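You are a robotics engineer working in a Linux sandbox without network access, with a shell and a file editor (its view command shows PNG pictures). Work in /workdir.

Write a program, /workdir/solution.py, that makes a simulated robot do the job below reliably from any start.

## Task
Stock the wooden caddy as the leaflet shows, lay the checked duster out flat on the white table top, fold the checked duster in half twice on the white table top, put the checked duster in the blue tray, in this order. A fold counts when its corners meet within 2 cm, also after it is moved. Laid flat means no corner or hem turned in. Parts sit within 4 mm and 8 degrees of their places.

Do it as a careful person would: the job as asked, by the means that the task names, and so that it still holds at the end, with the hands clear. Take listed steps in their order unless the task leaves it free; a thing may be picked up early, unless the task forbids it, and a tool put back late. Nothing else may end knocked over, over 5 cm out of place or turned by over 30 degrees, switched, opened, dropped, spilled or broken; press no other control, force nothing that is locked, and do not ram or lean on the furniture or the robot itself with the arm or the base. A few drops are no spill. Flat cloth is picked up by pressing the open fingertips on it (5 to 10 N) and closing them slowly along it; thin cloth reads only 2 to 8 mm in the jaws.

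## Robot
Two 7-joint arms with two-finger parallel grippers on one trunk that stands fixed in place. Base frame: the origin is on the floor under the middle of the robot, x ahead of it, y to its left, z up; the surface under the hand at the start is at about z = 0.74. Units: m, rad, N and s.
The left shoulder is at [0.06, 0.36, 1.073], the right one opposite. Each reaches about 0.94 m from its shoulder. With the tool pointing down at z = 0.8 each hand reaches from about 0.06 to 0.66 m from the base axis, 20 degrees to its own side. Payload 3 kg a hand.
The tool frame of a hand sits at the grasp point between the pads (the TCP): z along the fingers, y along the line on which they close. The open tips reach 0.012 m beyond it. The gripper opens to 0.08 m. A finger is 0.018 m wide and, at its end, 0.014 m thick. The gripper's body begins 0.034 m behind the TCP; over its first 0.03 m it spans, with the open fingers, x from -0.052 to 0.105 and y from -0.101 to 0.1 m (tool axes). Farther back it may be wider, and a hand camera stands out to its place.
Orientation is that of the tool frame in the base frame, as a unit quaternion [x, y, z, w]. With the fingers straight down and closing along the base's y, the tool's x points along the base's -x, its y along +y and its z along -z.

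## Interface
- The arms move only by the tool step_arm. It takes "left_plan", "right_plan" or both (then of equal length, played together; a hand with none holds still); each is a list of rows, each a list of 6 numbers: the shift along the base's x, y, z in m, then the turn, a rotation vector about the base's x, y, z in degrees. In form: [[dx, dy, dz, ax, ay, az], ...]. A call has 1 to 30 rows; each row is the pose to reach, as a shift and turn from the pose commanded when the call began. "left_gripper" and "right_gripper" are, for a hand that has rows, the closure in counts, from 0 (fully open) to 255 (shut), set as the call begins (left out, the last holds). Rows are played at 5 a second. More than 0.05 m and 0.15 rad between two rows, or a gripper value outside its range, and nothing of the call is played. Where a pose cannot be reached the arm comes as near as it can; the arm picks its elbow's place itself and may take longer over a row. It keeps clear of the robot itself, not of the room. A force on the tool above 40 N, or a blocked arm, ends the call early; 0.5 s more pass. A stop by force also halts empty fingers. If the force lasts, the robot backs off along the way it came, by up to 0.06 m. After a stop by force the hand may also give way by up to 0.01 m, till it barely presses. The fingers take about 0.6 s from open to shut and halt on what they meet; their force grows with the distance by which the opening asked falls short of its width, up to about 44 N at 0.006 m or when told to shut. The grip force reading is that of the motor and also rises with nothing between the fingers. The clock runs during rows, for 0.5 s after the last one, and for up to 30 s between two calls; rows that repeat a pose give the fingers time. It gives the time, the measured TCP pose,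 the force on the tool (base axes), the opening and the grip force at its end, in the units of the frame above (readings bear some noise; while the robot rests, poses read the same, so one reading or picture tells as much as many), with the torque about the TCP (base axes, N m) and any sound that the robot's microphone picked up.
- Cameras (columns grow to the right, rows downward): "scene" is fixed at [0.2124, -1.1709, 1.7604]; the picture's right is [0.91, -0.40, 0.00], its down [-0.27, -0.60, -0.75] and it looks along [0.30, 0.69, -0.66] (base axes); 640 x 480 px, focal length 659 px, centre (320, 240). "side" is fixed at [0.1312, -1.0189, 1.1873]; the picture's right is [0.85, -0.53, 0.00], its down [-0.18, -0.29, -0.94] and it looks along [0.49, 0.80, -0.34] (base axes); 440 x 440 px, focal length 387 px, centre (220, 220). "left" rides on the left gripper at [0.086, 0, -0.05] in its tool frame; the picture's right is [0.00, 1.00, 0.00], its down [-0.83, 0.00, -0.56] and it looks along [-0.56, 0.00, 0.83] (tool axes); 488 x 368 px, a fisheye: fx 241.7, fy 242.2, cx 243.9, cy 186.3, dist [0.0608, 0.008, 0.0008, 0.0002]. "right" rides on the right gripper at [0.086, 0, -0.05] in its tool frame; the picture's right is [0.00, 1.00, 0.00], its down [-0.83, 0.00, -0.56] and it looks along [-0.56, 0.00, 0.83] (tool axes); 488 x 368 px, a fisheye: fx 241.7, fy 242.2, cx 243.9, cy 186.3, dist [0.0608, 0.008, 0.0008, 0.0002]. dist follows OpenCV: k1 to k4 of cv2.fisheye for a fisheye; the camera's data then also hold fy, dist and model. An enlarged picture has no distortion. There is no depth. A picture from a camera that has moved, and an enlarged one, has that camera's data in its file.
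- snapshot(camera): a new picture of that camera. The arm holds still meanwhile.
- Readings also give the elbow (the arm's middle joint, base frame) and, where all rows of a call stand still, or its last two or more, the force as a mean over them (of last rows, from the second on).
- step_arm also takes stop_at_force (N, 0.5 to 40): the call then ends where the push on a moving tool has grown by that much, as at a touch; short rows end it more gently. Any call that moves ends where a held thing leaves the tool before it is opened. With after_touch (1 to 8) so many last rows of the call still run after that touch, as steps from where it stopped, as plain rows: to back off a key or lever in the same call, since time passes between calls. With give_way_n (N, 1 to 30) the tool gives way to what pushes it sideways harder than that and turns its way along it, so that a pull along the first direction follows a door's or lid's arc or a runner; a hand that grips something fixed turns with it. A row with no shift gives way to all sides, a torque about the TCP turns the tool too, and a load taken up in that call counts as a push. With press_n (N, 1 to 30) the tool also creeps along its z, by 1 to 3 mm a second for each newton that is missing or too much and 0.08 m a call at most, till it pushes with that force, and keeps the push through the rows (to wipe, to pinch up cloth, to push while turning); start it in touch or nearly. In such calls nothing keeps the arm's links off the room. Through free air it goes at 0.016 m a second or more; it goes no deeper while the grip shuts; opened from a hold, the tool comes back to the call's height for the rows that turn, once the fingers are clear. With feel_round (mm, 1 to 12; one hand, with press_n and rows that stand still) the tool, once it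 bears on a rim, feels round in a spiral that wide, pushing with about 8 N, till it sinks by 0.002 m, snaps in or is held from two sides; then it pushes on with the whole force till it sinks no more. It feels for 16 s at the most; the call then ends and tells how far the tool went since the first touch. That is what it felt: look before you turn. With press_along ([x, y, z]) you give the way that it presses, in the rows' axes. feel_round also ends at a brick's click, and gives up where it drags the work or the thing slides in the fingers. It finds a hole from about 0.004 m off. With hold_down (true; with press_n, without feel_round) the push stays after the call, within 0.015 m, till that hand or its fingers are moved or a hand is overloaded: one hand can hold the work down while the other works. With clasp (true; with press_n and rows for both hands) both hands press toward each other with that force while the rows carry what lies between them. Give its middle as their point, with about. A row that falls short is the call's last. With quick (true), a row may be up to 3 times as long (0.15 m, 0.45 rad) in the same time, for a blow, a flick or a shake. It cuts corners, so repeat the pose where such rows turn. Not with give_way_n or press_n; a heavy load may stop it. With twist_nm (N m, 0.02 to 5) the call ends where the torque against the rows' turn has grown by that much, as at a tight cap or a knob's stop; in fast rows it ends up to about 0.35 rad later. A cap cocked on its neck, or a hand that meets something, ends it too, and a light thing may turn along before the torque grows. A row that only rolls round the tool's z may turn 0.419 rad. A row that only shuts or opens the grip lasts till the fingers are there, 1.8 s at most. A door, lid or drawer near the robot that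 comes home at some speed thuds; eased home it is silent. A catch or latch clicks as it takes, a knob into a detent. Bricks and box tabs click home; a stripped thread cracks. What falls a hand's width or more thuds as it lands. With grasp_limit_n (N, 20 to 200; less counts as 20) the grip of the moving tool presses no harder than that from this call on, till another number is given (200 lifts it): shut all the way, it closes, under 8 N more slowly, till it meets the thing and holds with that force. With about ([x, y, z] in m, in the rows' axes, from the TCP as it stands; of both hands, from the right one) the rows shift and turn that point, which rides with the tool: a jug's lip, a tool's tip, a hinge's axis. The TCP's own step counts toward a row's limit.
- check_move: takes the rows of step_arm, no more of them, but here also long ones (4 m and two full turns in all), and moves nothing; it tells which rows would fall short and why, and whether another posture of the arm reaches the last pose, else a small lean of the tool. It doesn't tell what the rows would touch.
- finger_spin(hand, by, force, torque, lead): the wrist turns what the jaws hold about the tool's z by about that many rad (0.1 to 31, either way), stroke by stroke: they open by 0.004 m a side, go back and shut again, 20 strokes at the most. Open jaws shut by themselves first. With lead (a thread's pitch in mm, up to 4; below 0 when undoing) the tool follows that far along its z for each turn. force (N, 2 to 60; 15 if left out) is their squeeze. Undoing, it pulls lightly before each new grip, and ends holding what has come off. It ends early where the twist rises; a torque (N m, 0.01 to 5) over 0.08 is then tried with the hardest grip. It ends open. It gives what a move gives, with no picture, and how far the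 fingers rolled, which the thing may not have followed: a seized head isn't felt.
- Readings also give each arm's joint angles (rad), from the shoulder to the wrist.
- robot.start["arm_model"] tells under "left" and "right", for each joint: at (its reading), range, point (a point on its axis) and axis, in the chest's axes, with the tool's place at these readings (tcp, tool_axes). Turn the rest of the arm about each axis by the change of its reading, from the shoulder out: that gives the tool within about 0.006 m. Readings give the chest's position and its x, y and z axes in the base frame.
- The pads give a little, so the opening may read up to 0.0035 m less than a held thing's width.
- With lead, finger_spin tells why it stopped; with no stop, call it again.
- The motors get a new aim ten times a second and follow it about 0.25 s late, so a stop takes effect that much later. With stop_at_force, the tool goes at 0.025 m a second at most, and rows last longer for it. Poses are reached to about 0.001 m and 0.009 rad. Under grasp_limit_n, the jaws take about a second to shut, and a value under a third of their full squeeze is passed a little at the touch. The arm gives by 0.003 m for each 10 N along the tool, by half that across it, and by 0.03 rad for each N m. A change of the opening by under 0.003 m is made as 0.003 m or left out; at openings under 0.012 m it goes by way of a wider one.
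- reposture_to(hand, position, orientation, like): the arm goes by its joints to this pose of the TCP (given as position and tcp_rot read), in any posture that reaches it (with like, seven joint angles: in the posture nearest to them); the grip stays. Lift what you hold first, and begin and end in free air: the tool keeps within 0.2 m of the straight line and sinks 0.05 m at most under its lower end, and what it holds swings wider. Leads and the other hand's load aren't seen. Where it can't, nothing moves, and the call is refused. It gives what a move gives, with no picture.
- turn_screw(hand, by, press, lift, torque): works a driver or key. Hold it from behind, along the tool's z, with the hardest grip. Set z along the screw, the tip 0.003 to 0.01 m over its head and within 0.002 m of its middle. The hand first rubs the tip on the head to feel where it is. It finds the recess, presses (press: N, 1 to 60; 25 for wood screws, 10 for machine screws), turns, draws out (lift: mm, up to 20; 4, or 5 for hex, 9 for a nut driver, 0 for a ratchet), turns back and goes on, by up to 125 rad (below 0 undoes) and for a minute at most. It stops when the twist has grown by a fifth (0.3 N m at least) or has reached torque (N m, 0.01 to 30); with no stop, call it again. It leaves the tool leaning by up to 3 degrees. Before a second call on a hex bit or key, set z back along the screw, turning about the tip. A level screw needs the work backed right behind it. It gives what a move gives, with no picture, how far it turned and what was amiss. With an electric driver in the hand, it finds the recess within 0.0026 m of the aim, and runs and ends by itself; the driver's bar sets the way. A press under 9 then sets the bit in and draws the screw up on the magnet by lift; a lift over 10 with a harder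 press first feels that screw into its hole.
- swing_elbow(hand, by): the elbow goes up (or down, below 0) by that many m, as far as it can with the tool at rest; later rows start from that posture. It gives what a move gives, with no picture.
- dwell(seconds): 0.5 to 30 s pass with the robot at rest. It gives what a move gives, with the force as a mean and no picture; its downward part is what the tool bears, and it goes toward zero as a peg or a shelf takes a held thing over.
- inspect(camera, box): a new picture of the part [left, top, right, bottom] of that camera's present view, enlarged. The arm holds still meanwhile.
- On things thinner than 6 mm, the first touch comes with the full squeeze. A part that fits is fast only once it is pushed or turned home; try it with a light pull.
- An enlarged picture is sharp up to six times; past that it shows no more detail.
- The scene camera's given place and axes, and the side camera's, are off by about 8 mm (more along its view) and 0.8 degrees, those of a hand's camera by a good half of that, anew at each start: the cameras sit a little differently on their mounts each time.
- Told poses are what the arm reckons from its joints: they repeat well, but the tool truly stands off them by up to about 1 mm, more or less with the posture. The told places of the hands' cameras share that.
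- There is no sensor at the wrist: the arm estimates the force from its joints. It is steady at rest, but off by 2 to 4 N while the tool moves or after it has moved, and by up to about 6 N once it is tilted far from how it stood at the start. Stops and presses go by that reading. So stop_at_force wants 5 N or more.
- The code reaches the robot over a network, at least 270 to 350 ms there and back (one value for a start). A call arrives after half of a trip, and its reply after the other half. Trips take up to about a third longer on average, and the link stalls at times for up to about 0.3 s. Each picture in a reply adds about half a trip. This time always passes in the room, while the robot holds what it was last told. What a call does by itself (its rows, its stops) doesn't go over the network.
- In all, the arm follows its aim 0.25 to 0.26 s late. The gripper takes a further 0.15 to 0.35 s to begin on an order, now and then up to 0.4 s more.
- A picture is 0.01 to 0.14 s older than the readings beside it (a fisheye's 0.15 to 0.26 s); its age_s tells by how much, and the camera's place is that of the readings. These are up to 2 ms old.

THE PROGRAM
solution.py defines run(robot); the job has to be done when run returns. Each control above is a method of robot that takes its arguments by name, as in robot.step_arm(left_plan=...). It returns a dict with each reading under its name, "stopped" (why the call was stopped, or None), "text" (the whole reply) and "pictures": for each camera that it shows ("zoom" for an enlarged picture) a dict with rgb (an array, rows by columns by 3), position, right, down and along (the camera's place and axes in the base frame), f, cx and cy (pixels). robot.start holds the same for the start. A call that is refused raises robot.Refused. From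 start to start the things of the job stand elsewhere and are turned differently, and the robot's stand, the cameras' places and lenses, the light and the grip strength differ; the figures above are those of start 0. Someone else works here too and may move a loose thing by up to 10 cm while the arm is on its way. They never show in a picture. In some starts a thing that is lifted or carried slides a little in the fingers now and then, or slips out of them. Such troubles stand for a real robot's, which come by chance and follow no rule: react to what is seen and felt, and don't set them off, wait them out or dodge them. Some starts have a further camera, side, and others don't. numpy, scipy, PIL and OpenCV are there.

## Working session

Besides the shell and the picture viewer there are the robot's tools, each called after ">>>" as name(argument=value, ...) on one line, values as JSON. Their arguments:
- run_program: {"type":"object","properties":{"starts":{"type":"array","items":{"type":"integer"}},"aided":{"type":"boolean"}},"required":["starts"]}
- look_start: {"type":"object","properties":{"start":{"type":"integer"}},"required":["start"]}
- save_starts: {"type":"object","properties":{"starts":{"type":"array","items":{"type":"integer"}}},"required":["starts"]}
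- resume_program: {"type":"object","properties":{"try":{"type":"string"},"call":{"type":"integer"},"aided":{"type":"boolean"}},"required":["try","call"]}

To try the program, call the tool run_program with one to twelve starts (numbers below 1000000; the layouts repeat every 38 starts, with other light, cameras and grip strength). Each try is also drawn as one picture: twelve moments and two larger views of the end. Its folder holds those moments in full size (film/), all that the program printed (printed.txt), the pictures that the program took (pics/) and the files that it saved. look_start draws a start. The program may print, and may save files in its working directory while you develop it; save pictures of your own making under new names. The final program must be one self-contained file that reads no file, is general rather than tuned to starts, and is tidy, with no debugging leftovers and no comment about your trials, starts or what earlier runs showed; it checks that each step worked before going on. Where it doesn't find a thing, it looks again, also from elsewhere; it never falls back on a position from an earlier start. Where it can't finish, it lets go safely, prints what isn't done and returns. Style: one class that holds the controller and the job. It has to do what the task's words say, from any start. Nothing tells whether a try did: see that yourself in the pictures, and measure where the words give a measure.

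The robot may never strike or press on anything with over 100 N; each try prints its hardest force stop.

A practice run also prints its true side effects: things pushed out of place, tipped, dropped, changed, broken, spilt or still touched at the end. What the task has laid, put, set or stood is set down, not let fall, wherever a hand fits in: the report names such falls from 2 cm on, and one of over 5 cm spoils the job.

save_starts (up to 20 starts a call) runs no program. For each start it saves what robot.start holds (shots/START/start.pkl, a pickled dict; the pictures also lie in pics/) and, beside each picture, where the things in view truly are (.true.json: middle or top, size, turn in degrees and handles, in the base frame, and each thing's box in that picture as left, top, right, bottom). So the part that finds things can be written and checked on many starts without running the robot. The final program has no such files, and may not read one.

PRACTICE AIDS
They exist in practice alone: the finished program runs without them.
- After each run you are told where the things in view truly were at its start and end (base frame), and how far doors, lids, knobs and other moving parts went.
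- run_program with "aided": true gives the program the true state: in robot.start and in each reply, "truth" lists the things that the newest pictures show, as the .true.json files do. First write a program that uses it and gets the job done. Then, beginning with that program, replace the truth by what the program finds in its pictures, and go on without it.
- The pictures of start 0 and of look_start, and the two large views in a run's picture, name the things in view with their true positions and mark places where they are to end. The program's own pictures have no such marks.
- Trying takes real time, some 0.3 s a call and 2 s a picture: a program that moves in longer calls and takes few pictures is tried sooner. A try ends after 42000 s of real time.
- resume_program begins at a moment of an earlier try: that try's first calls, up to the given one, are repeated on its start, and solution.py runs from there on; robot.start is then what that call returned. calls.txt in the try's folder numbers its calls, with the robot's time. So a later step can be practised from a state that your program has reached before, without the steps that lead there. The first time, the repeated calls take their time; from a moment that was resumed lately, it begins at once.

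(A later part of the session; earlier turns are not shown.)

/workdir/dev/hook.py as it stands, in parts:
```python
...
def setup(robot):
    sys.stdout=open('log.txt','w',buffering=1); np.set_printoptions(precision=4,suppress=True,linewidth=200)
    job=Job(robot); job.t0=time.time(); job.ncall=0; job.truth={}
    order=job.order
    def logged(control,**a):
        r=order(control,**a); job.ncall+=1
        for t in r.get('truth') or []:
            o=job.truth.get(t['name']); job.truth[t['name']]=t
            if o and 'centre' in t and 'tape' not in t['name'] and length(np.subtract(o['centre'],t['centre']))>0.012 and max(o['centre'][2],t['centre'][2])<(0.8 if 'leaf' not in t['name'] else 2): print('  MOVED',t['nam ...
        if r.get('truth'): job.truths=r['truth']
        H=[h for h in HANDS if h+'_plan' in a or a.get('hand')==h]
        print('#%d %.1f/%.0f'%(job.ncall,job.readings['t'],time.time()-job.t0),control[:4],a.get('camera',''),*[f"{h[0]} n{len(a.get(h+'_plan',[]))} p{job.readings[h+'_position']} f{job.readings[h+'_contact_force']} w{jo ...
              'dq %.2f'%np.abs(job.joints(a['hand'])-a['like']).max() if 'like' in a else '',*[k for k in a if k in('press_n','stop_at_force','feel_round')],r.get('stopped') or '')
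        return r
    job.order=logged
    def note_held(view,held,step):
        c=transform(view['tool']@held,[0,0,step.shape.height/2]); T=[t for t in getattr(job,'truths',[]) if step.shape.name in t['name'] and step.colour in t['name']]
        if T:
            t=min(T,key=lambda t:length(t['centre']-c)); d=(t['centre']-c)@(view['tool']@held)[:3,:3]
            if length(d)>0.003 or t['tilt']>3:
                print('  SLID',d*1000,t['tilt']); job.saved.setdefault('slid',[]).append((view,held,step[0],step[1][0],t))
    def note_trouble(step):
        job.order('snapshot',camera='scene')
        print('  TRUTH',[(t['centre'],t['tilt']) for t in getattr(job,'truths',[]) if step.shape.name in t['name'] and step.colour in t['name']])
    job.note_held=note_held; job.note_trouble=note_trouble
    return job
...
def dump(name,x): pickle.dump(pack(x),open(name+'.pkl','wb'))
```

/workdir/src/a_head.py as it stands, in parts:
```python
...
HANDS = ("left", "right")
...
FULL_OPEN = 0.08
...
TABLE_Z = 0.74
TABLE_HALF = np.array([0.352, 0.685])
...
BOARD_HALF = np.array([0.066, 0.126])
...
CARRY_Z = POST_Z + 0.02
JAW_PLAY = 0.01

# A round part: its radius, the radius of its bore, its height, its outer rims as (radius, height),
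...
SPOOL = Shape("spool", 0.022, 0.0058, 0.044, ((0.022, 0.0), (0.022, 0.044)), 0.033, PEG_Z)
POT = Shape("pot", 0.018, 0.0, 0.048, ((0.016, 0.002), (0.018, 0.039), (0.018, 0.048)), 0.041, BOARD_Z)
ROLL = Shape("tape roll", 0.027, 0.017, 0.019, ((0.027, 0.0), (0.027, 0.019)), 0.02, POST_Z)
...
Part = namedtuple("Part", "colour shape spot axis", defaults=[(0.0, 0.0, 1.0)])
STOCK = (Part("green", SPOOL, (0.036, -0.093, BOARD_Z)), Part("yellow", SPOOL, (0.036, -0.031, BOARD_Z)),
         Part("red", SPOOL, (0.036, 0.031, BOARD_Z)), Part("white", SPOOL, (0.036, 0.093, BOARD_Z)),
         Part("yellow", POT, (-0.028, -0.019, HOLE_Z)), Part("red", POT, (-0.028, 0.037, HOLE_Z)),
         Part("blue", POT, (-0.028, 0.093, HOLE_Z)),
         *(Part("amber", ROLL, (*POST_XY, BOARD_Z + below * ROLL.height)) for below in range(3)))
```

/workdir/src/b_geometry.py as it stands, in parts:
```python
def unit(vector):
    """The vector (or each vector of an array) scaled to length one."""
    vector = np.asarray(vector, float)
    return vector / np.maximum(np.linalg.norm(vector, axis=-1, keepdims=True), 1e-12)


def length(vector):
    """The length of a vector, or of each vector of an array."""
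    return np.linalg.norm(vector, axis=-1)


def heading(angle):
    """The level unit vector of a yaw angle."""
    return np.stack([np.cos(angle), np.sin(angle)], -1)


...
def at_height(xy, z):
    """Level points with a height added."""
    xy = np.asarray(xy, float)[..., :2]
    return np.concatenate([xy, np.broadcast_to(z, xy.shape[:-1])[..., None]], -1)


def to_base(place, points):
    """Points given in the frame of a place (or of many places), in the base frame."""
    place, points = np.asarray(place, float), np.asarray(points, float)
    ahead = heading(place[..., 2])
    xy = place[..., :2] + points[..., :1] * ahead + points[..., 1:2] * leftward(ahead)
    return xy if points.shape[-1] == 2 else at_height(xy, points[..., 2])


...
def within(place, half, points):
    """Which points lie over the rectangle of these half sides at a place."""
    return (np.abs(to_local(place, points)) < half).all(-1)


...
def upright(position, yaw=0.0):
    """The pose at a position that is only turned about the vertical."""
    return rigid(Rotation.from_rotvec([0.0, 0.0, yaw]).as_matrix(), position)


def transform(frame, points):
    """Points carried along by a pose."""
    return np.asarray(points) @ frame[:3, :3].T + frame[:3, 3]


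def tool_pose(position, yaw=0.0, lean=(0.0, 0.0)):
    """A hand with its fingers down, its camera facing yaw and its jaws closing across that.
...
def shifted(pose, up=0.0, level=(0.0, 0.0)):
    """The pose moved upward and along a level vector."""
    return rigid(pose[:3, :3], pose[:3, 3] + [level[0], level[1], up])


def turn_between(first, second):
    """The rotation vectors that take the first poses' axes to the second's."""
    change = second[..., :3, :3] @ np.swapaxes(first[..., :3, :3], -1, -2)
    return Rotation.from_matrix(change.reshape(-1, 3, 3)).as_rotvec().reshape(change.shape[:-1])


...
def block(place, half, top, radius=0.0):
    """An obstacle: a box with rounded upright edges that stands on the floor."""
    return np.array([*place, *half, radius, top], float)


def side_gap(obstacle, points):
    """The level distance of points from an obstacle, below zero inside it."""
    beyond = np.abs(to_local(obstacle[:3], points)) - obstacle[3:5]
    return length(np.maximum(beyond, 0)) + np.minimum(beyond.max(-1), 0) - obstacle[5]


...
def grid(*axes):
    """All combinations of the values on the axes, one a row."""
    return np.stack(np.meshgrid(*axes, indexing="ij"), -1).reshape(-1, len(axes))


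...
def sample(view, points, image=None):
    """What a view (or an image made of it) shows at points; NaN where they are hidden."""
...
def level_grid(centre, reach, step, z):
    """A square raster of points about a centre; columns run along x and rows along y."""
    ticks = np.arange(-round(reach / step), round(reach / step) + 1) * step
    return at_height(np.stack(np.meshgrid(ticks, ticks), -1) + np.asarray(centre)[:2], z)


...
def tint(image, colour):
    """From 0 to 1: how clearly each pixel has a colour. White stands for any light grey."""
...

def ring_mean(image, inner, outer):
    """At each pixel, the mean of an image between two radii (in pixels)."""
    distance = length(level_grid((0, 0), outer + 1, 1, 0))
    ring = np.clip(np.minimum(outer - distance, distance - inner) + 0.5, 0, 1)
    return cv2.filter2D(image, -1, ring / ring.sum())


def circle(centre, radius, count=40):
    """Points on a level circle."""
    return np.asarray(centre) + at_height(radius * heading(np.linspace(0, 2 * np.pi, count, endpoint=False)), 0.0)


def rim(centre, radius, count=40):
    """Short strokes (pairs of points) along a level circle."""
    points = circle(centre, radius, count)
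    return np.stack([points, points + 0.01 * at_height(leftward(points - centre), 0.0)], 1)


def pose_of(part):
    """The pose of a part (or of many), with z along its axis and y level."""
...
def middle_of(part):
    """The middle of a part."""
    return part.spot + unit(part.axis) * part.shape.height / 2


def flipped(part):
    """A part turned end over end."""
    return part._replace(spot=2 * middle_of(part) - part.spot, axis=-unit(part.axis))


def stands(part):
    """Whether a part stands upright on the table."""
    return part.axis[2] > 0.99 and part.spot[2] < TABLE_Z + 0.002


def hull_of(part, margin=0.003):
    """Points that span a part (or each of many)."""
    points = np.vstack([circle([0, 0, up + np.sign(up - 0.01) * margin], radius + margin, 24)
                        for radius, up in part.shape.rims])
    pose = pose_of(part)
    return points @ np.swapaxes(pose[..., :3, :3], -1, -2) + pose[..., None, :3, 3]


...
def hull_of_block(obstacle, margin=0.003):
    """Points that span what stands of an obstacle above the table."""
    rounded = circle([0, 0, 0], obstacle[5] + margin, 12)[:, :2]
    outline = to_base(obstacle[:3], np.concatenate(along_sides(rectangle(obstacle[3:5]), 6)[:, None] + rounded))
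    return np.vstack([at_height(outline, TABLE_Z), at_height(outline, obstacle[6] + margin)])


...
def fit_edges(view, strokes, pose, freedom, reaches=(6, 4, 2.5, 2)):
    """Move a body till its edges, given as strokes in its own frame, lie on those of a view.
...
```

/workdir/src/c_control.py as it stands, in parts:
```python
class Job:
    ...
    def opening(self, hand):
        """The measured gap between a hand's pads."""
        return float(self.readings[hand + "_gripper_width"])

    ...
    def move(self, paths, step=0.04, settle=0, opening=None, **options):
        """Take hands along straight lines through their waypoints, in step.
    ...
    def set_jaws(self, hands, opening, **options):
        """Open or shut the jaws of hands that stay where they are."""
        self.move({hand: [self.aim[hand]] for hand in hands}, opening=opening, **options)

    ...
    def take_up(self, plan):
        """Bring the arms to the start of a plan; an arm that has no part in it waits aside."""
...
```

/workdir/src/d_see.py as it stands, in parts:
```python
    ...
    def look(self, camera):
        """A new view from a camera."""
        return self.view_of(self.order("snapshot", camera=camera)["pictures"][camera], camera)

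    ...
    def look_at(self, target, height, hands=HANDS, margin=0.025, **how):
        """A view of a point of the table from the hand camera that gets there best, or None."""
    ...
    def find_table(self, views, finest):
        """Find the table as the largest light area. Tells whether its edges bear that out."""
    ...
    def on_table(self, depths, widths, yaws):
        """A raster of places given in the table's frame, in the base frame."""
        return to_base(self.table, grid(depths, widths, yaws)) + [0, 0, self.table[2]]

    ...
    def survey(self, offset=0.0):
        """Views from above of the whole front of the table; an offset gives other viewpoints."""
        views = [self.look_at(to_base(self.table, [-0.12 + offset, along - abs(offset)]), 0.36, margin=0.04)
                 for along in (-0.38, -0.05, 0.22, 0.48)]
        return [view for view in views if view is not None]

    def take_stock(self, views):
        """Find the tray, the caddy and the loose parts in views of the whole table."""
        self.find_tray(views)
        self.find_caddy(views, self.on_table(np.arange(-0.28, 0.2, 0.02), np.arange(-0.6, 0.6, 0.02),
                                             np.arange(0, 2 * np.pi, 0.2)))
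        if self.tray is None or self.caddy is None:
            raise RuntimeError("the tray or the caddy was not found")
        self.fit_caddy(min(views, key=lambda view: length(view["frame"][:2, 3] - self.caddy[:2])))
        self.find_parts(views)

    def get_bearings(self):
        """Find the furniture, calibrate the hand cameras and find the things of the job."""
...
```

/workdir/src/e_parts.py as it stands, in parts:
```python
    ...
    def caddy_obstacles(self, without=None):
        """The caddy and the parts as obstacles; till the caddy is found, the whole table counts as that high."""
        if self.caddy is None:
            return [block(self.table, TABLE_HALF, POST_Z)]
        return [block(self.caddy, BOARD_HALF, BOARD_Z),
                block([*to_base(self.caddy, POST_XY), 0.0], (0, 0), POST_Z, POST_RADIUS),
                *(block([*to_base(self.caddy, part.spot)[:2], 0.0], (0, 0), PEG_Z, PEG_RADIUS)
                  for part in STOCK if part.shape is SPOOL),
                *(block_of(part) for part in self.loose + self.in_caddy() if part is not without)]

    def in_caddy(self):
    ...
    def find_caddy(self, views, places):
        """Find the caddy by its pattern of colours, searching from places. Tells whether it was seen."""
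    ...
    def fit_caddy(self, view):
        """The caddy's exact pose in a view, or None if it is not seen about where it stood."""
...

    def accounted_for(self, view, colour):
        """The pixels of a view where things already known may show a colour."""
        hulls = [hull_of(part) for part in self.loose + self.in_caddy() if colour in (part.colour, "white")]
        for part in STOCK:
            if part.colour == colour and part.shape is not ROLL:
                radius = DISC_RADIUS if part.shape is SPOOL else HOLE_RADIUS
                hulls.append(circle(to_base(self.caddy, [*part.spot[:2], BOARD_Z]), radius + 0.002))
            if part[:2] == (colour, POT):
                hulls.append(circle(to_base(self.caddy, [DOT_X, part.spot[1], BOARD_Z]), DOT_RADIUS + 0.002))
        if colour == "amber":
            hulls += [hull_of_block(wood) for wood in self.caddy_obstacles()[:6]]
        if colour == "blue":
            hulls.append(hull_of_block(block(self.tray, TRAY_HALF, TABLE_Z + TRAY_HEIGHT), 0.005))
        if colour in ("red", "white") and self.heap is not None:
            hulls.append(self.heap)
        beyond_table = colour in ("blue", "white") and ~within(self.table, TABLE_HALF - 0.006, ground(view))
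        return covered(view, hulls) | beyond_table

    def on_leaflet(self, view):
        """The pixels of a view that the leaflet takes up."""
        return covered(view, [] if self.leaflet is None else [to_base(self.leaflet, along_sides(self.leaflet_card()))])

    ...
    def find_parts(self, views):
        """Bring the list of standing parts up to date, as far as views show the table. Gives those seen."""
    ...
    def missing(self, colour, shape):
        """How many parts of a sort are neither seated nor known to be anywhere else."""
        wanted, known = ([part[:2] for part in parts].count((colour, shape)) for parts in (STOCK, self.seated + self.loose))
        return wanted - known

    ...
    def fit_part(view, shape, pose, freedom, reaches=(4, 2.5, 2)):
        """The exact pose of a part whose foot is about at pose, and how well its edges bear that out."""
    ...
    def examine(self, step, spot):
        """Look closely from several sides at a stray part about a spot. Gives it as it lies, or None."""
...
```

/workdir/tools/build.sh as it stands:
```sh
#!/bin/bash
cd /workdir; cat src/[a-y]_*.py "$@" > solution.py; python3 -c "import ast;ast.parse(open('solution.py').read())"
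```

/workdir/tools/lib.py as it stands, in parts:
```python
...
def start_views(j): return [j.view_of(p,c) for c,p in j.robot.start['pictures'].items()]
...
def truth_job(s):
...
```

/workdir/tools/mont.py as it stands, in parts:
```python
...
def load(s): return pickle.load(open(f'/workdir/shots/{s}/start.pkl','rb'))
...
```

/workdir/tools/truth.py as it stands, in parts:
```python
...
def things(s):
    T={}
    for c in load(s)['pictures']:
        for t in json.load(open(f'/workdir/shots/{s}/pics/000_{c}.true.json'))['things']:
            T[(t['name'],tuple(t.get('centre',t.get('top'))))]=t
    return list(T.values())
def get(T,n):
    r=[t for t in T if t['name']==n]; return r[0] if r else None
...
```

```bash
cd /workdir && cat > src/f_stock.py <<'E'
    # ------------------------------------------------------------ stocking the caddy

    def plan_handling(self, hand, held, parts, spins, without=None, gaps=(0.0,)):
        """Plan the way straight down from carrying height to where a part rests as one of parts.

        held is the part's pose in the tool frame, spins are the turns about its axis to choose from.
        Where the hand does not fit, the way may end short by one of gaps.
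        """
        choices = []
        for part in parts:
            lift = max(CARRY_Z - hull_of(part, 0.0)[:, 2].min(), 0.05)
            for spin, short in grid(spins, gaps):
                low = pose_of(part) @ upright((0, 0, 0), spin) @ np.linalg.inv(held)
                if low[2, 2] < -0.5:
                    choices.append((150 * short + 3 * abs(low[2, 1]),
                                    [shifted(low, up) for up in (lift, short + 0.03, short)]))
        obstacles = [*self.obstacles(without), block(self.table, TABLE_HALF, TABLE_Z - 0.001)]
        return self.plan({hand: choices}, 2 * part.shape.radius + JAW_PLAY, 0.002, obstacles) if choices else None

    def plan_seating(self, hand, held, step):
        """Plan the way of a held part down into its seat."""
        gaps = (0.0, 0.006, 0.011, 0.015) if step.shape is ROLL else (0.0, 0.005)
        return self.plan_handling(hand, held, [step._replace(spot=to_base(self.caddy, step.spot))], SPINS, gaps=gaps)

    def plan_standing(self, hand, held, step):
        """Plan the way of a held part down to stand on a free spot."""
        return self.plan_handling(hand, held, [step._replace(spot=self.free_spot())], SPINS)

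    def plan_laying(self, hand, held, step):
        """Plan the way of a held part down to lie on a free spot, its top toward the robot or aside."""
        middle = self.free_spot() + [0, 0, step.shape.radius]
        parts = [step._replace(spot=middle - axis * step.shape.height / 2, axis=axis)
                 for axis in circle([0, 0, 0], 1, 24) if axis @ unit(middle * [1, 1, 0]) < 0.1]
        return self.plan_handling(hand, held, parts, (0.0, np.pi))

    def free_spot(self):
        """A spot of the table with room about it, in easy reach of both hands."""
        spots = self.on_table(np.arange(-0.26, 0.1, 0.02), np.arange(-0.5, 0.6, 0.02), [0.0])[:, :2]
        room = np.min([side_gap(obstacle, spots) for obstacle in self.obstacles()], 0)
        strain = sum(np.maximum(np.abs(length(spots - self.arms[hand]["points"][0, :2]) - 0.55) - 0.1, 0) for hand in HANDS)
        return at_height(spots[np.argmax(np.minimum(room, 0.15) - 0.3 * strain)], TABLE_Z)

    def plan_pick(self, part, step):
        """Plan to take a part so that it can be seated or, failing that, be set down for a better grip.

        Gives the plan, the part's pose in the tool frame, and the planner for putting it down.
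        """
        shape, grips, picks = part.shape, [], {}
        if stands(part):
            ends = (self.plan_seating, self.plan_standing)
            for lean in (0.0, 0.25, -0.25, 0.38, 0.5, -0.5, 0.62, -0.62, 0.75):
                grips.append((2 * abs(lean), tool_pose([0, 0, shape.grip], 0.0, (lean, 0.0))))
        else:
            ends = (self.plan_standing, self.plan_laying)
            for lean in np.outer([0.0, 0.3, 0.6, 0.7, 0.8, 1.57, 2.35, 2.45, 2.55], [1, -1]).ravel()[1:]:
                along = shape.height / 2 + 0.6 * np.cos(lean) * (shape.grip - shape.height / 2)
                grips.append((abs(abs(lean) - np.arccos(np.clip(part.axis[2], -1, 1))),
                              tool_pose([0, 0, along], 0.0, (lean, 0.0))))
        versions = [part, flipped(part)] if shape.bore and not stands(part) else [part]
        for end in ends:
            best, least = None, np.inf
            for key, ((cost, grip), hand) in enumerate(itertools.product(grips, HANDS)):
                cost, held = cost + length(part.spot[:2] - self.arms[hand]["points"][0, :2]), np.linalg.inv(grip)
                if cost < least and key not in picks:
                    picks[key] = self.plan_handling(hand, held, versions, SPINS, without=part)
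                put = cost < least and picks[key] and end(hand, held, step)
                if put and cost + picks[key][hand]["cost"] + put[hand]["cost"] < least:
                    best, least = (picks[key], held, end), cost + picks[key][hand]["cost"] + put[hand]["cost"]
            if best:
                return best
        raise RuntimeError("no hand can get at it")

    def locate(self, step, mishap):
        """A loose part of the sort that a step needs. After a mishap it is sought about that spot first."""
        known = [part for part in self.loose if part[:2] == step[:2]]
        if known and mishap is None:
            return min(known, key=lambda part: (stands(part), length(part.spot - self.free_spot())))
        for offset in (None, 0.0, 0.06, -0.06) if mishap is not None else (0.0, 0.06, -0.06):
            if offset is None:
                views = [view for view in [self.look_at(mishap, 0.3, slant=0.2)] if view is not None]
                for view in views:
                    self.follow_caddy(view)
            else:
                views = self.survey(offset)
                self.take_stock(views)
                self.loose = [part for part in self.loose if part[:2] != step[:2]]
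            for spot in self.stray_spots(views, step.colour) if views else ():
                part = self.examine(step, spot)
                if part is not None:
                    self.loose = [other for other in self.loose if length(middle_of(other) - middle_of(part)) > 0.03]
                    self.loose.append(part)
                    self.find_parts(views)
                    return part
        raise RuntimeError("it was not found")

    def holds(self, hand, shape):
        """Whether the jaws stand as wide as a part."""
        return abs(self.opening(hand) - 2 * shape.radius + 0.003) < 0.0065

    def pick_part(self, part, plan, held):
        """Take up a part as planned. Gives its pose in the tool frame, or None if it has been moved."""
        (hand, way), = plan.items()
        self.take_up(plan)
        shifts = [np.zeros(3)]
        if stands(part):
            shifts = [now.spot - part.spot for now in self.find_parts([self.look(hand)]) if now[:2] == part[:2]]
        if not shifts or length(shifts).min() > 0.005:
            return None
        top, near, low = (shifted(pose, level=min(shifts, key=length)) for pose in way["path"])
        self.move({hand: [top, near]}, opening=2 * part.shape.radius + JAW_PLAY)
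        self.loose = [other for other in self.loose if length(middle_of(other) - middle_of(part)) > 0.012]
        if self.move({hand: [low]}, step=0.005, stop_at_force=8):
            raise RuntimeError("the fingers met something on the way down")
        self.set_jaws([hand], 0.0, grasp_limit_n=30)
        if not self.holds(hand, part.shape):
            self.release(hand, part.shape)
            raise RuntimeError("the fingers did not close on it")
        held = np.linalg.inv(self.pose(hand)) @ low @ held
        held[1, 3] = 0.0
        shell = [circle([0, 0, up], part.shape.radius - 0.007, 8) for up in (0.007, part.shape.height - 0.007)]
        self.load[hand] = np.insert(transform(held, np.vstack(shell)), 3, 0.009, 1)
        self.move({hand: [near, top]}, step=0.025)
        return held

    def follow_caddy(self, view):
        """The caddy's exact pose in a view that shows it, also if it has been moved; else None."""
        pose = self.fit_caddy(view)
        if pose is None:
            nearby = self.caddy + grid(*[np.arange(-0.12, 0.13, 0.015)] * 2, np.arange(-0.75, 0.8, 0.15))
            pose = self.fit_caddy(view) if self.find_caddy([view], nearby) else None
        return pose

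    def held_pose(self, view, shape, held):
        """The pose of a held part in the tool frame, as the camera of that hand sees it; it may have slid."""
        whole, expected = dict(view, image=view["whole"]), view["tool"] @ held
        steady, share = self.fit_part(whole, shape, expected, (0.002, 0.002, 0, 0, 0, 0))
        slid, slid_share = self.fit_part(whole, shape, expected, (0.004, 0.002, 0.004, 0, 0.1, 0), (14, 10, 6, 4, 2))
        print("  held", (np.linalg.inv(expected) @ steady)[:2, 3] * 1000, round(share, 2), (np.linalg.inv(expected) @ slid)[:3, 3] * 1000, np.degrees(slid[:2, 2]), round(slid_share, 2))
        return np.linalg.inv(view["tool"]) @ (slid if slid_share > max(share + 0.25, 0.55) else steady)

    def insert(self, hand, held, seat, mouth, short):
        """Lower a held part through the mouth of its seat, feeling for it if need be. Tells whether it went in."""
        for _ in range(3):
            miss = at_height(seat, mouth + 0.004) - (self.pose(hand) @ held)[:3, 3]
            if length(miss[:2]) < 0.001 and abs(miss[2]) < 0.003:
                break
            self.move({hand: [shifted(self.aim[hand], up, miss) for up in (0.0, miss[2])]}, 0.025, settle=1)
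        for feeling in (False, True):
            if feeling:
                self.move({hand: [self.aim[hand]]}, settle=2, press_n=8, feel_round=5, press_along=[0, 0, -1])
            sink = (self.pose(hand) @ held)[2, 3] - seat[2] - short
            self.move({hand: [shifted(self.aim[hand], -sink)]}, 0.005, stop_at_force=7 + 5 * feeling)
            print("  left", ((self.pose(hand) @ held)[:3, 3] - seat) * 1000, short)
            if (self.pose(hand) @ held)[2, 3] < seat[2] + short + 0.005:
                return True
        return False

    def carry(self, hand, shape, plan):
        """Carry a held part to the start of a plan."""
        if plan is None:
            raise RuntimeError("the hand cannot put it there")
        self.take_up(plan)
        if not self.holds(hand, shape):
            raise RuntimeError("it slipped from the fingers")

    def seat_part(self, hand, held, step):
        """Set a held part in its seat, let go, and see that it sits there."""
        for _ in range(4):
            plan, planned = self.plan_seating(hand, held, step), to_base(self.caddy, step.spot)
            self.carry(hand, step.shape, plan)
            view, before = self.look(hand), held
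            self.note_held(view, held, step)
            caddy, held = self.follow_caddy(view), self.held_pose(view, step.shape, held)
            if caddy is None:
                self.take_stock(self.survey())
            elif length(transform(caddy, step.spot) - planned) < 0.008 and length(turn_between(before, held)) < 0.07:
                top, _, low = plan[hand]["path"]
                short = max((low @ before)[2, 3] - step.spot[2], 0.0)
                if self.insert(hand, held, transform(caddy, step.spot), step.shape.mouth, short):
                    break
                self.move({hand: [shifted(self.aim[hand], top[2, 3] - self.aim[hand][2, 3])]}, 0.02)
        else:
            raise RuntimeError("it would not go into its seat")
        self.release(hand, step.shape)
        if not self.sits(self.look(hand), step):
            raise RuntimeError("it does not sit in its place")

    def sits(self, view, step):
        """Whether a view shows the top of a step's part just where it belongs."""
        self.follow_caddy(view)
        shape, seat = step.shape, upright(to_base(self.caddy, step.spot))
        strokes = np.vstack([rim([0, 0, shape.height], radius) for radius in (shape.radius, shape.bore) if radius])
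        pose, share = fit_edges(view, strokes, seat, (0.002, 0.002, 0, 0, 0, 0))
        face = transform(pose, circle([0, 0, shape.height], shape.radius - 0.004))
        filled = np.nan_to_num(sample(view, face, tint(view["whole"], step.colour))).mean()
        print("  sits", (pose - seat)[:2, 3] * 1000, share, filled)
        return share > 0.4 and filled > 0.7 and length((pose - seat)[:2, 3]) < 0.0035

    def set_down(self, hand, held, step, planner):
        """Set a held part down on the table, where the planner finds room."""
        plan = planner(hand, held, step)
        self.carry(hand, step.shape, plan)
        _, near, low = plan[hand]["path"]
        self.move({hand: [near, shifted(low, 0.012)]}, 0.025)
        self.move({hand: [shifted(low, -0.002)]}, 0.004, stop_at_force=6)
        self.release(hand, step.shape)
        rest = low @ held
        self.loose.append(step._replace(spot=rest[:3, 3], axis=rest[:3, 2]))

    def release(self, hand, shape):
        """Let go of a part and rise clear of it."""
        self.set_jaws([hand], 2 * shape.radius + JAW_PLAY)
        self.load[hand] = np.empty((0, 4))
        self.rise(hand)

    def rise(self, hand):
        """Take a hand straight up till it is over all the things on the table."""
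        if self.aim[hand][2, 3] < CARRY_Z + 0.03:
            self.move({hand: [shifted(self.aim[hand], CARRY_Z + 0.04 - self.aim[hand][2, 3])]}, 0.03)

    def stock_part(self, step):
        """Bring a part into its seat: regrip it where need be, and seek it again after a mishap."""
        mishap = None
        for _ in range(14):
            part, hand = self.locate(step, mishap), None
            if part.axis[2] > 0.99 and length(part.spot - to_base(self.caddy, step.spot)) < 0.004:
                self.loose = [other for other in self.loose if other is not part]
                break
            plan, held, end = self.plan_pick(part, step)
            (hand,), mishap = plan, None
            print("  plan", hand, end.__name__, np.degrees(np.arccos(-held[2, 2])))
            try:
                held = self.pick_part(part, plan, held)
                if held is None:
                    self.loose = [other for other in self.loose if length(other.spot - part.spot) > 0.003]
                    mishap = part.spot if self.missing(*step[:2]) > 0 else None
                elif step.shape is POT and stands(part) and self.opening(hand) < 2 * POT.rims[0][0] + 0.0005:
                    self.turn_over(hand, part)
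                elif end == self.plan_seating:
                    self.seat_part(hand, held, step)
                    break
                else:
                    self.set_down(hand, held, step, end)
            except RuntimeError as trouble:
                print(f"Trouble with the {step.colour} {step.shape.name}: {trouble}")
                self.note_trouble(step)
                if len(self.load[hand]) and self.holds(hand, step.shape):
                    self.rise(hand)
                    self.set_down(hand, held, step, self.plan_standing if end == self.plan_seating else end)
                else:
                    self.load[hand], mishap = np.empty((0, 4)), self.aim[hand][:3, 3]
                    self.rise(hand)
                    self.set_jaws([hand], FULL_OPEN)
        else:
            raise RuntimeError("it kept going astray")
        self.seated.append(step)

    def turn_over(self, hand, part):
        """Put back a pot whose slim end has shown that it stands on its lid, so that it can be turned."""
        self.move({hand: [shifted(self.aim[hand], TABLE_Z + POT.grip + 0.012 - self.aim[hand][2, 3])]}, 0.025)
        self.move({hand: [shifted(self.aim[hand], -0.014)]}, 0.004, stop_at_force=6)
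        self.release(hand, POT)
        self.loose.append(flipped(part))

E
python3 - <<'E'
p='/workdir/src/a_head.py'; s=open(p).read()
s=s.replace("JAW_PLAY = 0.01\n","JAW_PLAY = 0.011\nSPINS = np.radians(np.arange(0, 360, 10))\nHEAP_Z = TABLE_Z + 0.07\n")
open(p,'w').write(s)
p='/workdir/src/d_see.py'; s=open(p).read()
s=s.replace("        self.find_parts(views)\n","        self.find_heap(views)\n        self.find_parts(views)\n")
open(p,'w').write(s)
p='/workdir/src/e_parts.py'; s=open(p).read()
s=s.replace("hulls.append(self.heap)","hulls.append(hull_of_block(self.heap))")
s=s.replace("if part is not without)]\n","if part is not without),\n                *([] if self.heap is None else [self.heap])]\n")
s=s.replace('''    def accounted_for''','''    def find_heap(self, views):
        """Find the crumpled duster, as the largest patch of reddish checks, and keep it as an obstacle."""
        spots = level_grid(self.table, 0.78, 0.004, TABLE_Z + 0.02)
        votes = []
        for view in views:
            vote = sample(view, spots, reddish(view["image"]) * ~self.on_leaflet(view))
            votes.append(np.where(unit(view["frame"][:3, 3] - spots)[..., 2] > 0.65, vote - 0.4, np.nan))
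        checks = (np.nansum(votes, 0) > 0) & within(self.table, TABLE_HALF, spots) & ~within(self.caddy, BOARD_HALF, spots)
        patches, count = ndimage.label(ndimage.binary_closing(checks, iterations=2))
        if count:
            patch = patches == 1 + np.bincount(patches.ravel())[1:].argmax()
            middle, sides, turn = cv2.minAreaRect(np.float32(spots[patch, :2]))
            self.heap = block([*middle, np.radians(turn)], np.array(sides) / 2 - 0.03, HEAP_Z, 0.035)

    def accounted_for''')
open(p,'w').write(s)
p='/workdir/src/b_geometry.py'; s=open(p).read()
s=s.replace('''def ring_mean''','''def reddish(image):
    """From 0 to 1: how clearly each pixel is red or pink, as three in four of the duster's checks are."""
    red, green, blue = np.moveaxis(np.log(image + 8), -1, 0)
    return np.clip((red - green - 1.5 * np.abs(green - blue) - 0.05) / 0.08, 0, 1)


def ring_mean''')
open(p,'w').write(s)
p='/workdir/dev/hook.py'; s=open(p).read()
s=s.replace("    job.note_held=note_held;","""    def note_stray(views,step,spot):
        T=[t for t in getattr(job,'truths',[]) if step.shape.name in t['name'] and step.colour in t['name']]
        print('  STRAY TRUTH',[(t['centre'],t['tilt']) for t in T]); job.nstray=getattr(job,'nstray',0)+1
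        dump('stray%d'%job.nstray,dict(views=views,step=STOCK.index(step),spot=spot,truth=T,state=state(job),wide=getattr(job,'wide',None)))
    spots=job.stray_spots
    def stray_spots(views,colour): job.wide=views; return spots(views,colour)
    job.stray_spots=stray_spots
    job.note_stray=note_stray; job.note_held=note_held;""")
s+='''def state(j):
    d={k:getattr(j,k,None) for k in ('table','tray','leaflet','caddy','heap','mount','gains','rest','arms')}
    d['loose']=[(p.colour,p.shape.name,p.spot,p.axis) for p in j.loose]; d['seated']=[STOCK.index(p) for p in j.seated]; return d
def restore(j,d):
    SH={s.name:s for s in (SPOOL,POT,ROLL)}
    for k,v in d.items(): setattr(j,k,v)
    j.loose=[Part(c,SH[n],np.array(s),np.array(a)) for c,n,s,a in d['loose']]; j.seated=[STOCK[i] for i in d['seated']]
'''
open(p,'w').write(s)
E
echo "exec(open('/workdir/dev/hook.py').read())" >> tools/lib.py
cat > dev/r4.py <<'E'
def run(robot):
    job=setup(robot)
    try:
        job.get_bearings(); print(job.table,job.leaflet,job.caddy,job.heap,job.marks)
        n=int(abs(job.robot.start['left_position'][0])*1e4)
        lay=[3,[4,5,6][n%3],[0,1,2,8][n%4]]
        for k,step in enumerate(STOCK):
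            print('=====',step[0],step[1][0]); job.marks=[]
            if k in lay:
                try:
                    part=job.locate(step,None)
                    for lean in (-0.7,-0.8,-0.6,0.7,0.8):
                        held=np.linalg.inv(tool_pose([0,0,part.shape.grip],0.0,(lean,0.0)))
                        pk=job.plan_handling('left',held,[part],SPINS,without=part)
                        if pk and job.plan_laying('left',held,step):
                            print('LAY',lean); held=job.pick_part(part,pk,held); job.set_down('left',held,step,job.plan_laying); p=job.loose.pop()
                            job.set_jaws(['left'],0.08); job.locate(step,p.spot); break
                except RuntimeError: traceback.print_exc(file=sys.stdout); job.load['left']=np.empty((0,4))
            job.stock_part(step)
        print('STOCKED',job.ncall)
    except Exception: traceback.print_exc(file=sys.stdout)
    dump('state',state(job)); dump('slid',job.saved.get('slid'))
E
tools/build.sh dev/hook.py dev/r4.py; python3 /tmp/v.py 2>&1| tail -4; cat > /tmp/v7.py <<'E'
exec(open('/workdir/tools/lib.py').read())
for s in range(38):
    j=job(s); ok=j.find_table(start_views(j),0.02); t=TR.get(TR.things(s),'white table top'); e=j.table-[*t['top'][:2],np.radians(t['yaw']+90)]
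    if not ok or np.abs(e).max()>0.03: print(s,ok,e,j.contrast)
j=truth_job(0)
for step in (STOCK[3],STOCK[4],STOCK[8]):
  for lean in (-0.6,-0.7,-0.8,0.7,0.8):
    part=j.locate(step,None); held=np.linalg.inv(tool_pose([0,0,part.shape.grip],0.0,(lean,0.0)))
    print(lean,bool(j.plan_handling('left',held,[part],SPINS,without=part)),bool(j.plan_laying('left',held,step)),end='; ')
  print(j.free_spot())
  for a in (0,1.5,3):
    ax=at_height(heading(a),0.0); p=step._replace(spot=j.free_spot()+[0,0,step.shape.radius]-ax*step.shape.height/2,axis=ax); t0=time.time()
    pl,held,end=j.plan_pick(p,step); print('  ',a,list(pl),end.__name__,np.degrees(np.arctan2(held[0,2],-held[2,2])),time.time()-t0)
p=flipped(j.locate(STOCK[5],None)); j.loose=[q for q in j.loose if q[:2]!=p[:2]]; pl,held,end=j.plan_pick(p,STOCK[5]); print(end.__name__)
E
python3 /tmp/v7.py
```

```text
   10 [0.001 0.001 0.001 0.001 0.001 0.002 0.001 0.001 0.001 0.   ] [0.82, 0.92, 0.9, 1.0, 0.85, 0.91, 0.95, 0.9, 0.88, 0.82] 6.494877338409424
18 table [-0.0004 -0.0001  0.0045] [0.7251 0.7645 0.7511 0.4466] leaf [ 0.4798  0.6534  0.5751 -0.0773] [0.0927 0.0001] 1.7410304546356201
  caddy True [0.9441] [-0.004  -0.0006  0.01  ] 1.5103986263275146 [-0.0008 -0.0005 -0.    ] 0.91796875 0.028801679611206055
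   10 [0.    0.001 0.001 0.    0.002 0.001 0.001 0.    0.001 0.001] [0.88, 0.86, 0.84, 1.0, 0.92, 0.96, 0.93, 0.95, 0.92, 0.83] 6.4552671909332275
5 True [-0.0117  0.0106  0.0322] [0.5822 0.7623 0.6342 0.6141]
-0.6 True False; -0.7 True False; -0.8 True False; 0.7 True True; 0.8 False True; [ 0.4646 -0.146   0.74  ]
   0 ['right'] plan_standing -34.37746770784939 1.6744182109832764
   1.5 ['right'] plan_standing -34.37746770784939 1.688481330871582
   3 ['right'] plan_standing -34.37746770784939 1.6632378101348877
-0.6 True False; -0.7 True False; -0.8 True False; 0.7 True True; 0.8 True True; [ 0.4646 -0.146   0.74  ]
   0 ['right'] plan_standing -34.37746770784939 1.1146304607391357
   1.5 ['right'] plan_standing -34.37746770784939 1.1899197101593018
   3 ['right'] plan_standing -34.37746770784939 1.1701767444610596
-0.6 True False; -0.7 True False; -0.8 True False; 0.7 False True; 0.8 False True; [ 0.4646 -0.146   0.74  ]
   0 ['right'] plan_laying 89.95437383553924 2.0265517234802246
   1.5 ['right'] plan_laying 89.95437383553924 2.114793539047241
   3 ['right'] plan_laying 89.95437383553924 2.192831039428711
plan_laying
```

```bash
cd /workdir && sed -i 's/\[step._replace(spot=self.free_spot())\], SPINS)/[step._replace(spot=self.free_spot())], SPINS, gaps=(0.0, 0.017))/' src/f_stock.py && tools/build.sh dev/hook.py dev/r4.py
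```

```text
(no output)
```

>>> run_program(starts=[1,7,2,8], aided=true)

```text
start 1: the program ran to its end; ended at 120 s after 69 calls; force stops 0; side effects: none; picture: runs/021_start1/film.png
truly, at the start (base frame, m): wooden caddy middle [0.748, 0.236, 0.78], turned 76.0 degrees; white sleeving spool middle [0.554, 0.506, 0.762], turned 127.0 degrees; red sleeving spool middle [0.744, 0.442, 0.762], turned -60.0 degrees; yellow sleeving spool middle [0.618, 0.288, 0.762], turned -131.0 degrees; green sleeving spool middle [0.652, 0.484, 0.762], turned 44.0 degrees; blue terminal pot middle [0.59, 0.214, 0.764], turned 10.0 degrees; red terminal pot middle [0.598, 0.036, 0.764], turned -86.0 degrees; yellow terminal pot middle [0.877, 0.49, 0.764], turned 155.0 degrees; amber tape roll middle [0.519, 0.108, 0.749], turned -40.0 degrees; amber tape roll middle [0.583, 0.406, 0.749], turned 106.0 degrees; amber tape roll middle [0.875, 0.399, 0.749], turned 94.0 degrees; checked duster middle [0.687, -0.141, 0.766], its own corners [[0.574, -0.076, 0.741], [0.688, -0.132, 0.741], [0.79, -0.191, 0.741], [0.66, -0.113, 0.805]], 17% lying open; white table top top [0.73, -0.124, 0.74], turned -100.0 degrees; tray top [0.639, -0.534, 0.744], turned -87.0 degrees
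truly, at the end (base frame, m): wooden caddy middle [0.748, 0.236, 0.78], turned 76.0 degrees; white sleeving spool middle [0.554, 0.506, 0.762], turned 127.0 degrees; red sleeving spool middle [0.744, 0.442, 0.762], turned -60.0 degrees; yellow sleeving spool middle [0.721, 0.274, 0.78], turned -110.0 degrees; green sleeving spool middle [0.735, 0.335, 0.78], turned 4.0 degrees; blue terminal pot middle [0.59, 0.214, 0.764], turned 10.0 degrees; red terminal pot middle [0.598, 0.036, 0.764], turned -86.0 degrees; yellow terminal pot middle [0.877, 0.49, 0.764], turned 155.0 degrees; amber tape roll middle [0.519, 0.108, 0.749], turned -40.0 degrees; amber tape roll middle [0.583, 0.406, 0.749], turned 106.0 degrees; amber tape roll middle [0.875, 0.399, 0.749], turned 94.0 degrees; checked duster middle [0.687, -0.141, 0.766], its own corners [[0.574, -0.076, 0.741], [0.688, -0.132, 0.741], [0.79, -0.191, 0.741], [0.66, -0.113, 0.805]], 17% lying open; white table top top [0.73, -0.124, 0.74], turned -100.0 degrees; tray top [0.639, -0.534, 0.744], turned -87.0 degrees; caddy leaflet middle [1.018, 0.216, 0.873], turned -100.0 degrees; blue tray middle [0.639, -0.534, 0.757], turned -87.0 degrees

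start 7: the program ran to its end; ended at 79 s after 43 calls; force stops 0; side effects: none; picture: runs/021_start7/film.png
truly, at the start (base frame, m): wooden caddy middle [0.658, 0.233, 0.78], turned -88.0 degrees; white sleeving spool middle [0.446, 0.36, 0.762], turned -26.0 degrees; red sleeving spool middle [0.519, 0.507, 0.762], turned -55.0 degrees; yellow sleeving spool middle [0.618, 0.416, 0.762], turned -67.0 degrees; green sleeving spool middle [0.533, 0.19, 0.762], turned -51.0 degrees; blue terminal pot middle [0.461, -0.034, 0.764], turned -15.0 degrees; red terminal pot middle [0.422, 0.135, 0.764], turned 44.0 degrees; yellow terminal pot middle [0.766, 0.27, 0.764], turned 89.0 degrees; amber tape roll middle [0.43, 0.451, 0.749], turned -128.0 degrees; amber tape roll middle [0.43, 0.243, 0.749], turned -121.0 degrees; amber tape roll middle [0.622, 0.499, 0.749], turned 105.0 degrees; checked duster middle [0.657, -0.17, 0.767], its own corners [[0.571, -0.063, 0.747], [0.622, -0.144, 0.741], [0.764, -0.259, 0.741], [0.597, -0.243, 0.741]], 19% lying open; white table top top [0.709, -0.137, 0.74], turned -92.0 degrees; tray top [0.552, -0.502, 0.744], turned -106.0 degrees
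truly, at the end (base frame, m): wooden caddy middle [0.658, 0.233, 0.78], turned -88.0 degrees; white sleeving spool middle [0.446, 0.36, 0.762], turned -26.0 degrees; red sleeving spool middle [0.519, 0.507, 0.762], turned -55.0 degrees; yellow sleeving spool middle [0.618, 0.416, 0.762], turned -67.0 degrees; green sleeving spool middle [0.533, 0.19, 0.762], turned -51.0 degrees; blue terminal pot middle [0.461, -0.034, 0.764], turned -15.0 degrees; red terminal pot middle [0.422, 0.135, 0.764], turned 44.0 degrees; yellow terminal pot middle [0.766, 0.27, 0.764], turned 89.0 degrees; amber tape roll middle [0.43, 0.451, 0.749], turned -128.0 degrees; amber tape roll middle [0.43, 0.243, 0.749], turned -121.0 degrees; amber tape roll middle [0.622, 0.499, 0.749], turned 105.0 degrees; checked duster middle [0.657, -0.17, 0.767], its own corners [[0.571, -0.063, 0.747], [0.622, -0.144, 0.741], [0.764, -0.259, 0.741], [0.597, -0.243, 0.741]], 19% lying open; white table top top [0.709, -0.137, 0.74], turned -92.0 degrees; tray top [0.552, -0.502, 0.744], turned -106.0 degrees; blue tray middle [0.552, -0.502, 0.757], turned -106.0 degrees; caddy leaflet middle [0.936, 0.277, 0.873], turned -93.0 degrees

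start 2: the program ran to its end; ended at 154 s after 85 calls; force stops 0; side effects: none; picture: runs/021_start2/film.png
truly, at the start (base frame, m): wooden caddy middle [0.654, 0.505, 0.78], turned -78.0 degrees; white sleeving spool middle [0.438, 0.516, 0.762], turned -82.0 degrees; red sleeving spool middle [0.506, 0.689, 0.762], turned -5.0 degrees; yellow sleeving spool middle [0.484, 0.337, 0.762], turned 147.0 degrees; green sleeving spool middle [0.64, 0.674, 0.762], turned -92.0 degrees; blue terminal pot middle [0.64, 0.25, 0.764], turned -131.0 degrees; red terminal pot middle [0.447, 0.443, 0.764], turned -82.0 degrees; yellow terminal pot middle [0.745, 0.616, 0.764], turned -55.0 degrees; amber tape roll middle [0.373, 0.582, 0.749], turned -9.0 degrees; amber tape roll middle [0.5, 0.611, 0.749], turned 97.0 degrees; amber tape roll middle [0.526, 0.471, 0.749], turned 26.0 degrees; checked duster middle [0.682, 0.139, 0.765], its own corners [[0.568, 0.217, 0.741], [0.648, 0.15, 0.741], [0.817, 0.047, 0.743], [0.631, 0.051, 0.741]], 21% lying open; white table top top [0.785, 0.116, 0.74], turned -78.0 degrees; tray top [0.754, -0.284, 0.744], turned -69.0 degrees
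truly, at the end (base frame, m): wooden caddy middle [0.654, 0.505, 0.78], turned -78.0 degrees; white sleeving spool middle [0.438, 0.516, 0.762], turned -82.0 degrees; red sleeving spool middle [0.683, 0.543, 0.78], turned -135.0 degrees; yellow sleeving spool middle [0.696, 0.482, 0.78], turned 177.0 degrees; green sleeving spool middle [0.708, 0.422, 0.78], turned -112.0 degrees; blue terminal pot middle [0.64, 0.25, 0.764], turned -131.0 degrees; red terminal pot middle [0.447, 0.443, 0.764], turned -82.0 degrees; yellow terminal pot middle [0.745, 0.616, 0.764], turned -55.0 degrees; amber tape roll middle [0.373, 0.582, 0.749], turned -9.0 degrees; amber tape roll middle [0.5, 0.611, 0.749], turned 97.0 degrees; amber tape roll middle [0.526, 0.471, 0.749], turned 26.0 degrees; checked duster middle [0.682, 0.139, 0.765], its own corners [[0.568, 0.217, 0.741], [0.648, 0.15, 0.741], [0.817, 0.047, 0.743], [0.631, 0.051, 0.741]], 21% lying open; white table top top [0.785, 0.116, 0.74], turned -78.0 degrees; tray top [0.754, -0.284, 0.744], turned -69.0 degrees

start 8: the program ran to its end; ended at 105 s after 57 calls; force stops 0; side effects: none; picture: runs/021_start8/film.png
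truly, at the start (base frame, m): wooden caddy middle [0.833, 0.377, 0.78], turned -88.0 degrees; white sleeving spool middle [0.665, 0.324, 0.762], turned 6.0 degrees; red sleeving spool middle [0.596, 0.502, 0.762], turned 113.0 degrees; yellow sleeving spool middle [0.744, 0.133, 0.762], turned -32.0 degrees; green sleeving spool middle [0.582, 0.264, 0.762], turned -50.0 degrees; blue terminal pot middle [0.689, 0.522, 0.764], turned 171.0 degrees; red terminal pot middle [0.553, 0.357, 0.764], turned -72.0 degrees; yellow terminal pot middle [0.795, 0.557, 0.764], turned -36.0 degrees; amber tape roll middle [0.605, 0.587, 0.749], turned -20.0 degrees; amber tape roll middle [0.71, 0.441, 0.749], turned -99.0 degrees; amber tape roll middle [0.703, 0.595, 0.749], turned 70.0 degrees; checked duster middle [0.68, -0.085, 0.766], its own corners [[0.563, -0.041, 0.744], [0.648, -0.094, 0.741], [0.797, -0.149, 0.741], [0.618, -0.128, 0.755]], 18% lying open; white table top top [0.829, -0.048, 0.74], turned -93.0 degrees; tray top [0.767, -0.503, 0.744], turned -75.0 degrees
truly, at the end (base frame, m): wooden caddy middle [0.833, 0.377, 0.78], turned -88.0 degrees; white sleeving spool middle [0.665, 0.324, 0.762], turned 6.0 degrees; red sleeving spool middle [0.596, 0.502, 0.762], turned 113.0 degrees; yellow sleeving spool middle [0.744, 0.133, 0.762], turned -32.0 degrees; green sleeving spool middle [0.872, 0.285, 0.78], turned -11.0 degrees; blue terminal pot middle [0.689, 0.522, 0.764], turned 171.0 degrees; red terminal pot middle [0.553, 0.357, 0.764], turned -72.0 degrees; yellow terminal pot middle [0.795, 0.557, 0.764], turned -36.0 degrees; amber tape roll middle [0.605, 0.587, 0.749], turned -20.0 degrees; amber tape roll middle [0.71, 0.441, 0.749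], turned -99.0 degrees; amber tape roll middle [0.703, 0.595, 0.749], turned 70.0 degrees; checked duster middle [0.68, -0.085, 0.766], its own corners [[0.563, -0.041, 0.744], [0.648, -0.094, 0.741], [0.797, -0.149, 0.741], [0.618, -0.128, 0.755]], 18% lying open; white table top top [0.829, -0.048, 0.74], turned -93.0 degrees; tray top [0.767, -0.503, 0.744], turned -75.0 degrees; caddy leaflet middle [1.075, 0.358, 0.873], turned -95.0 degrees
```

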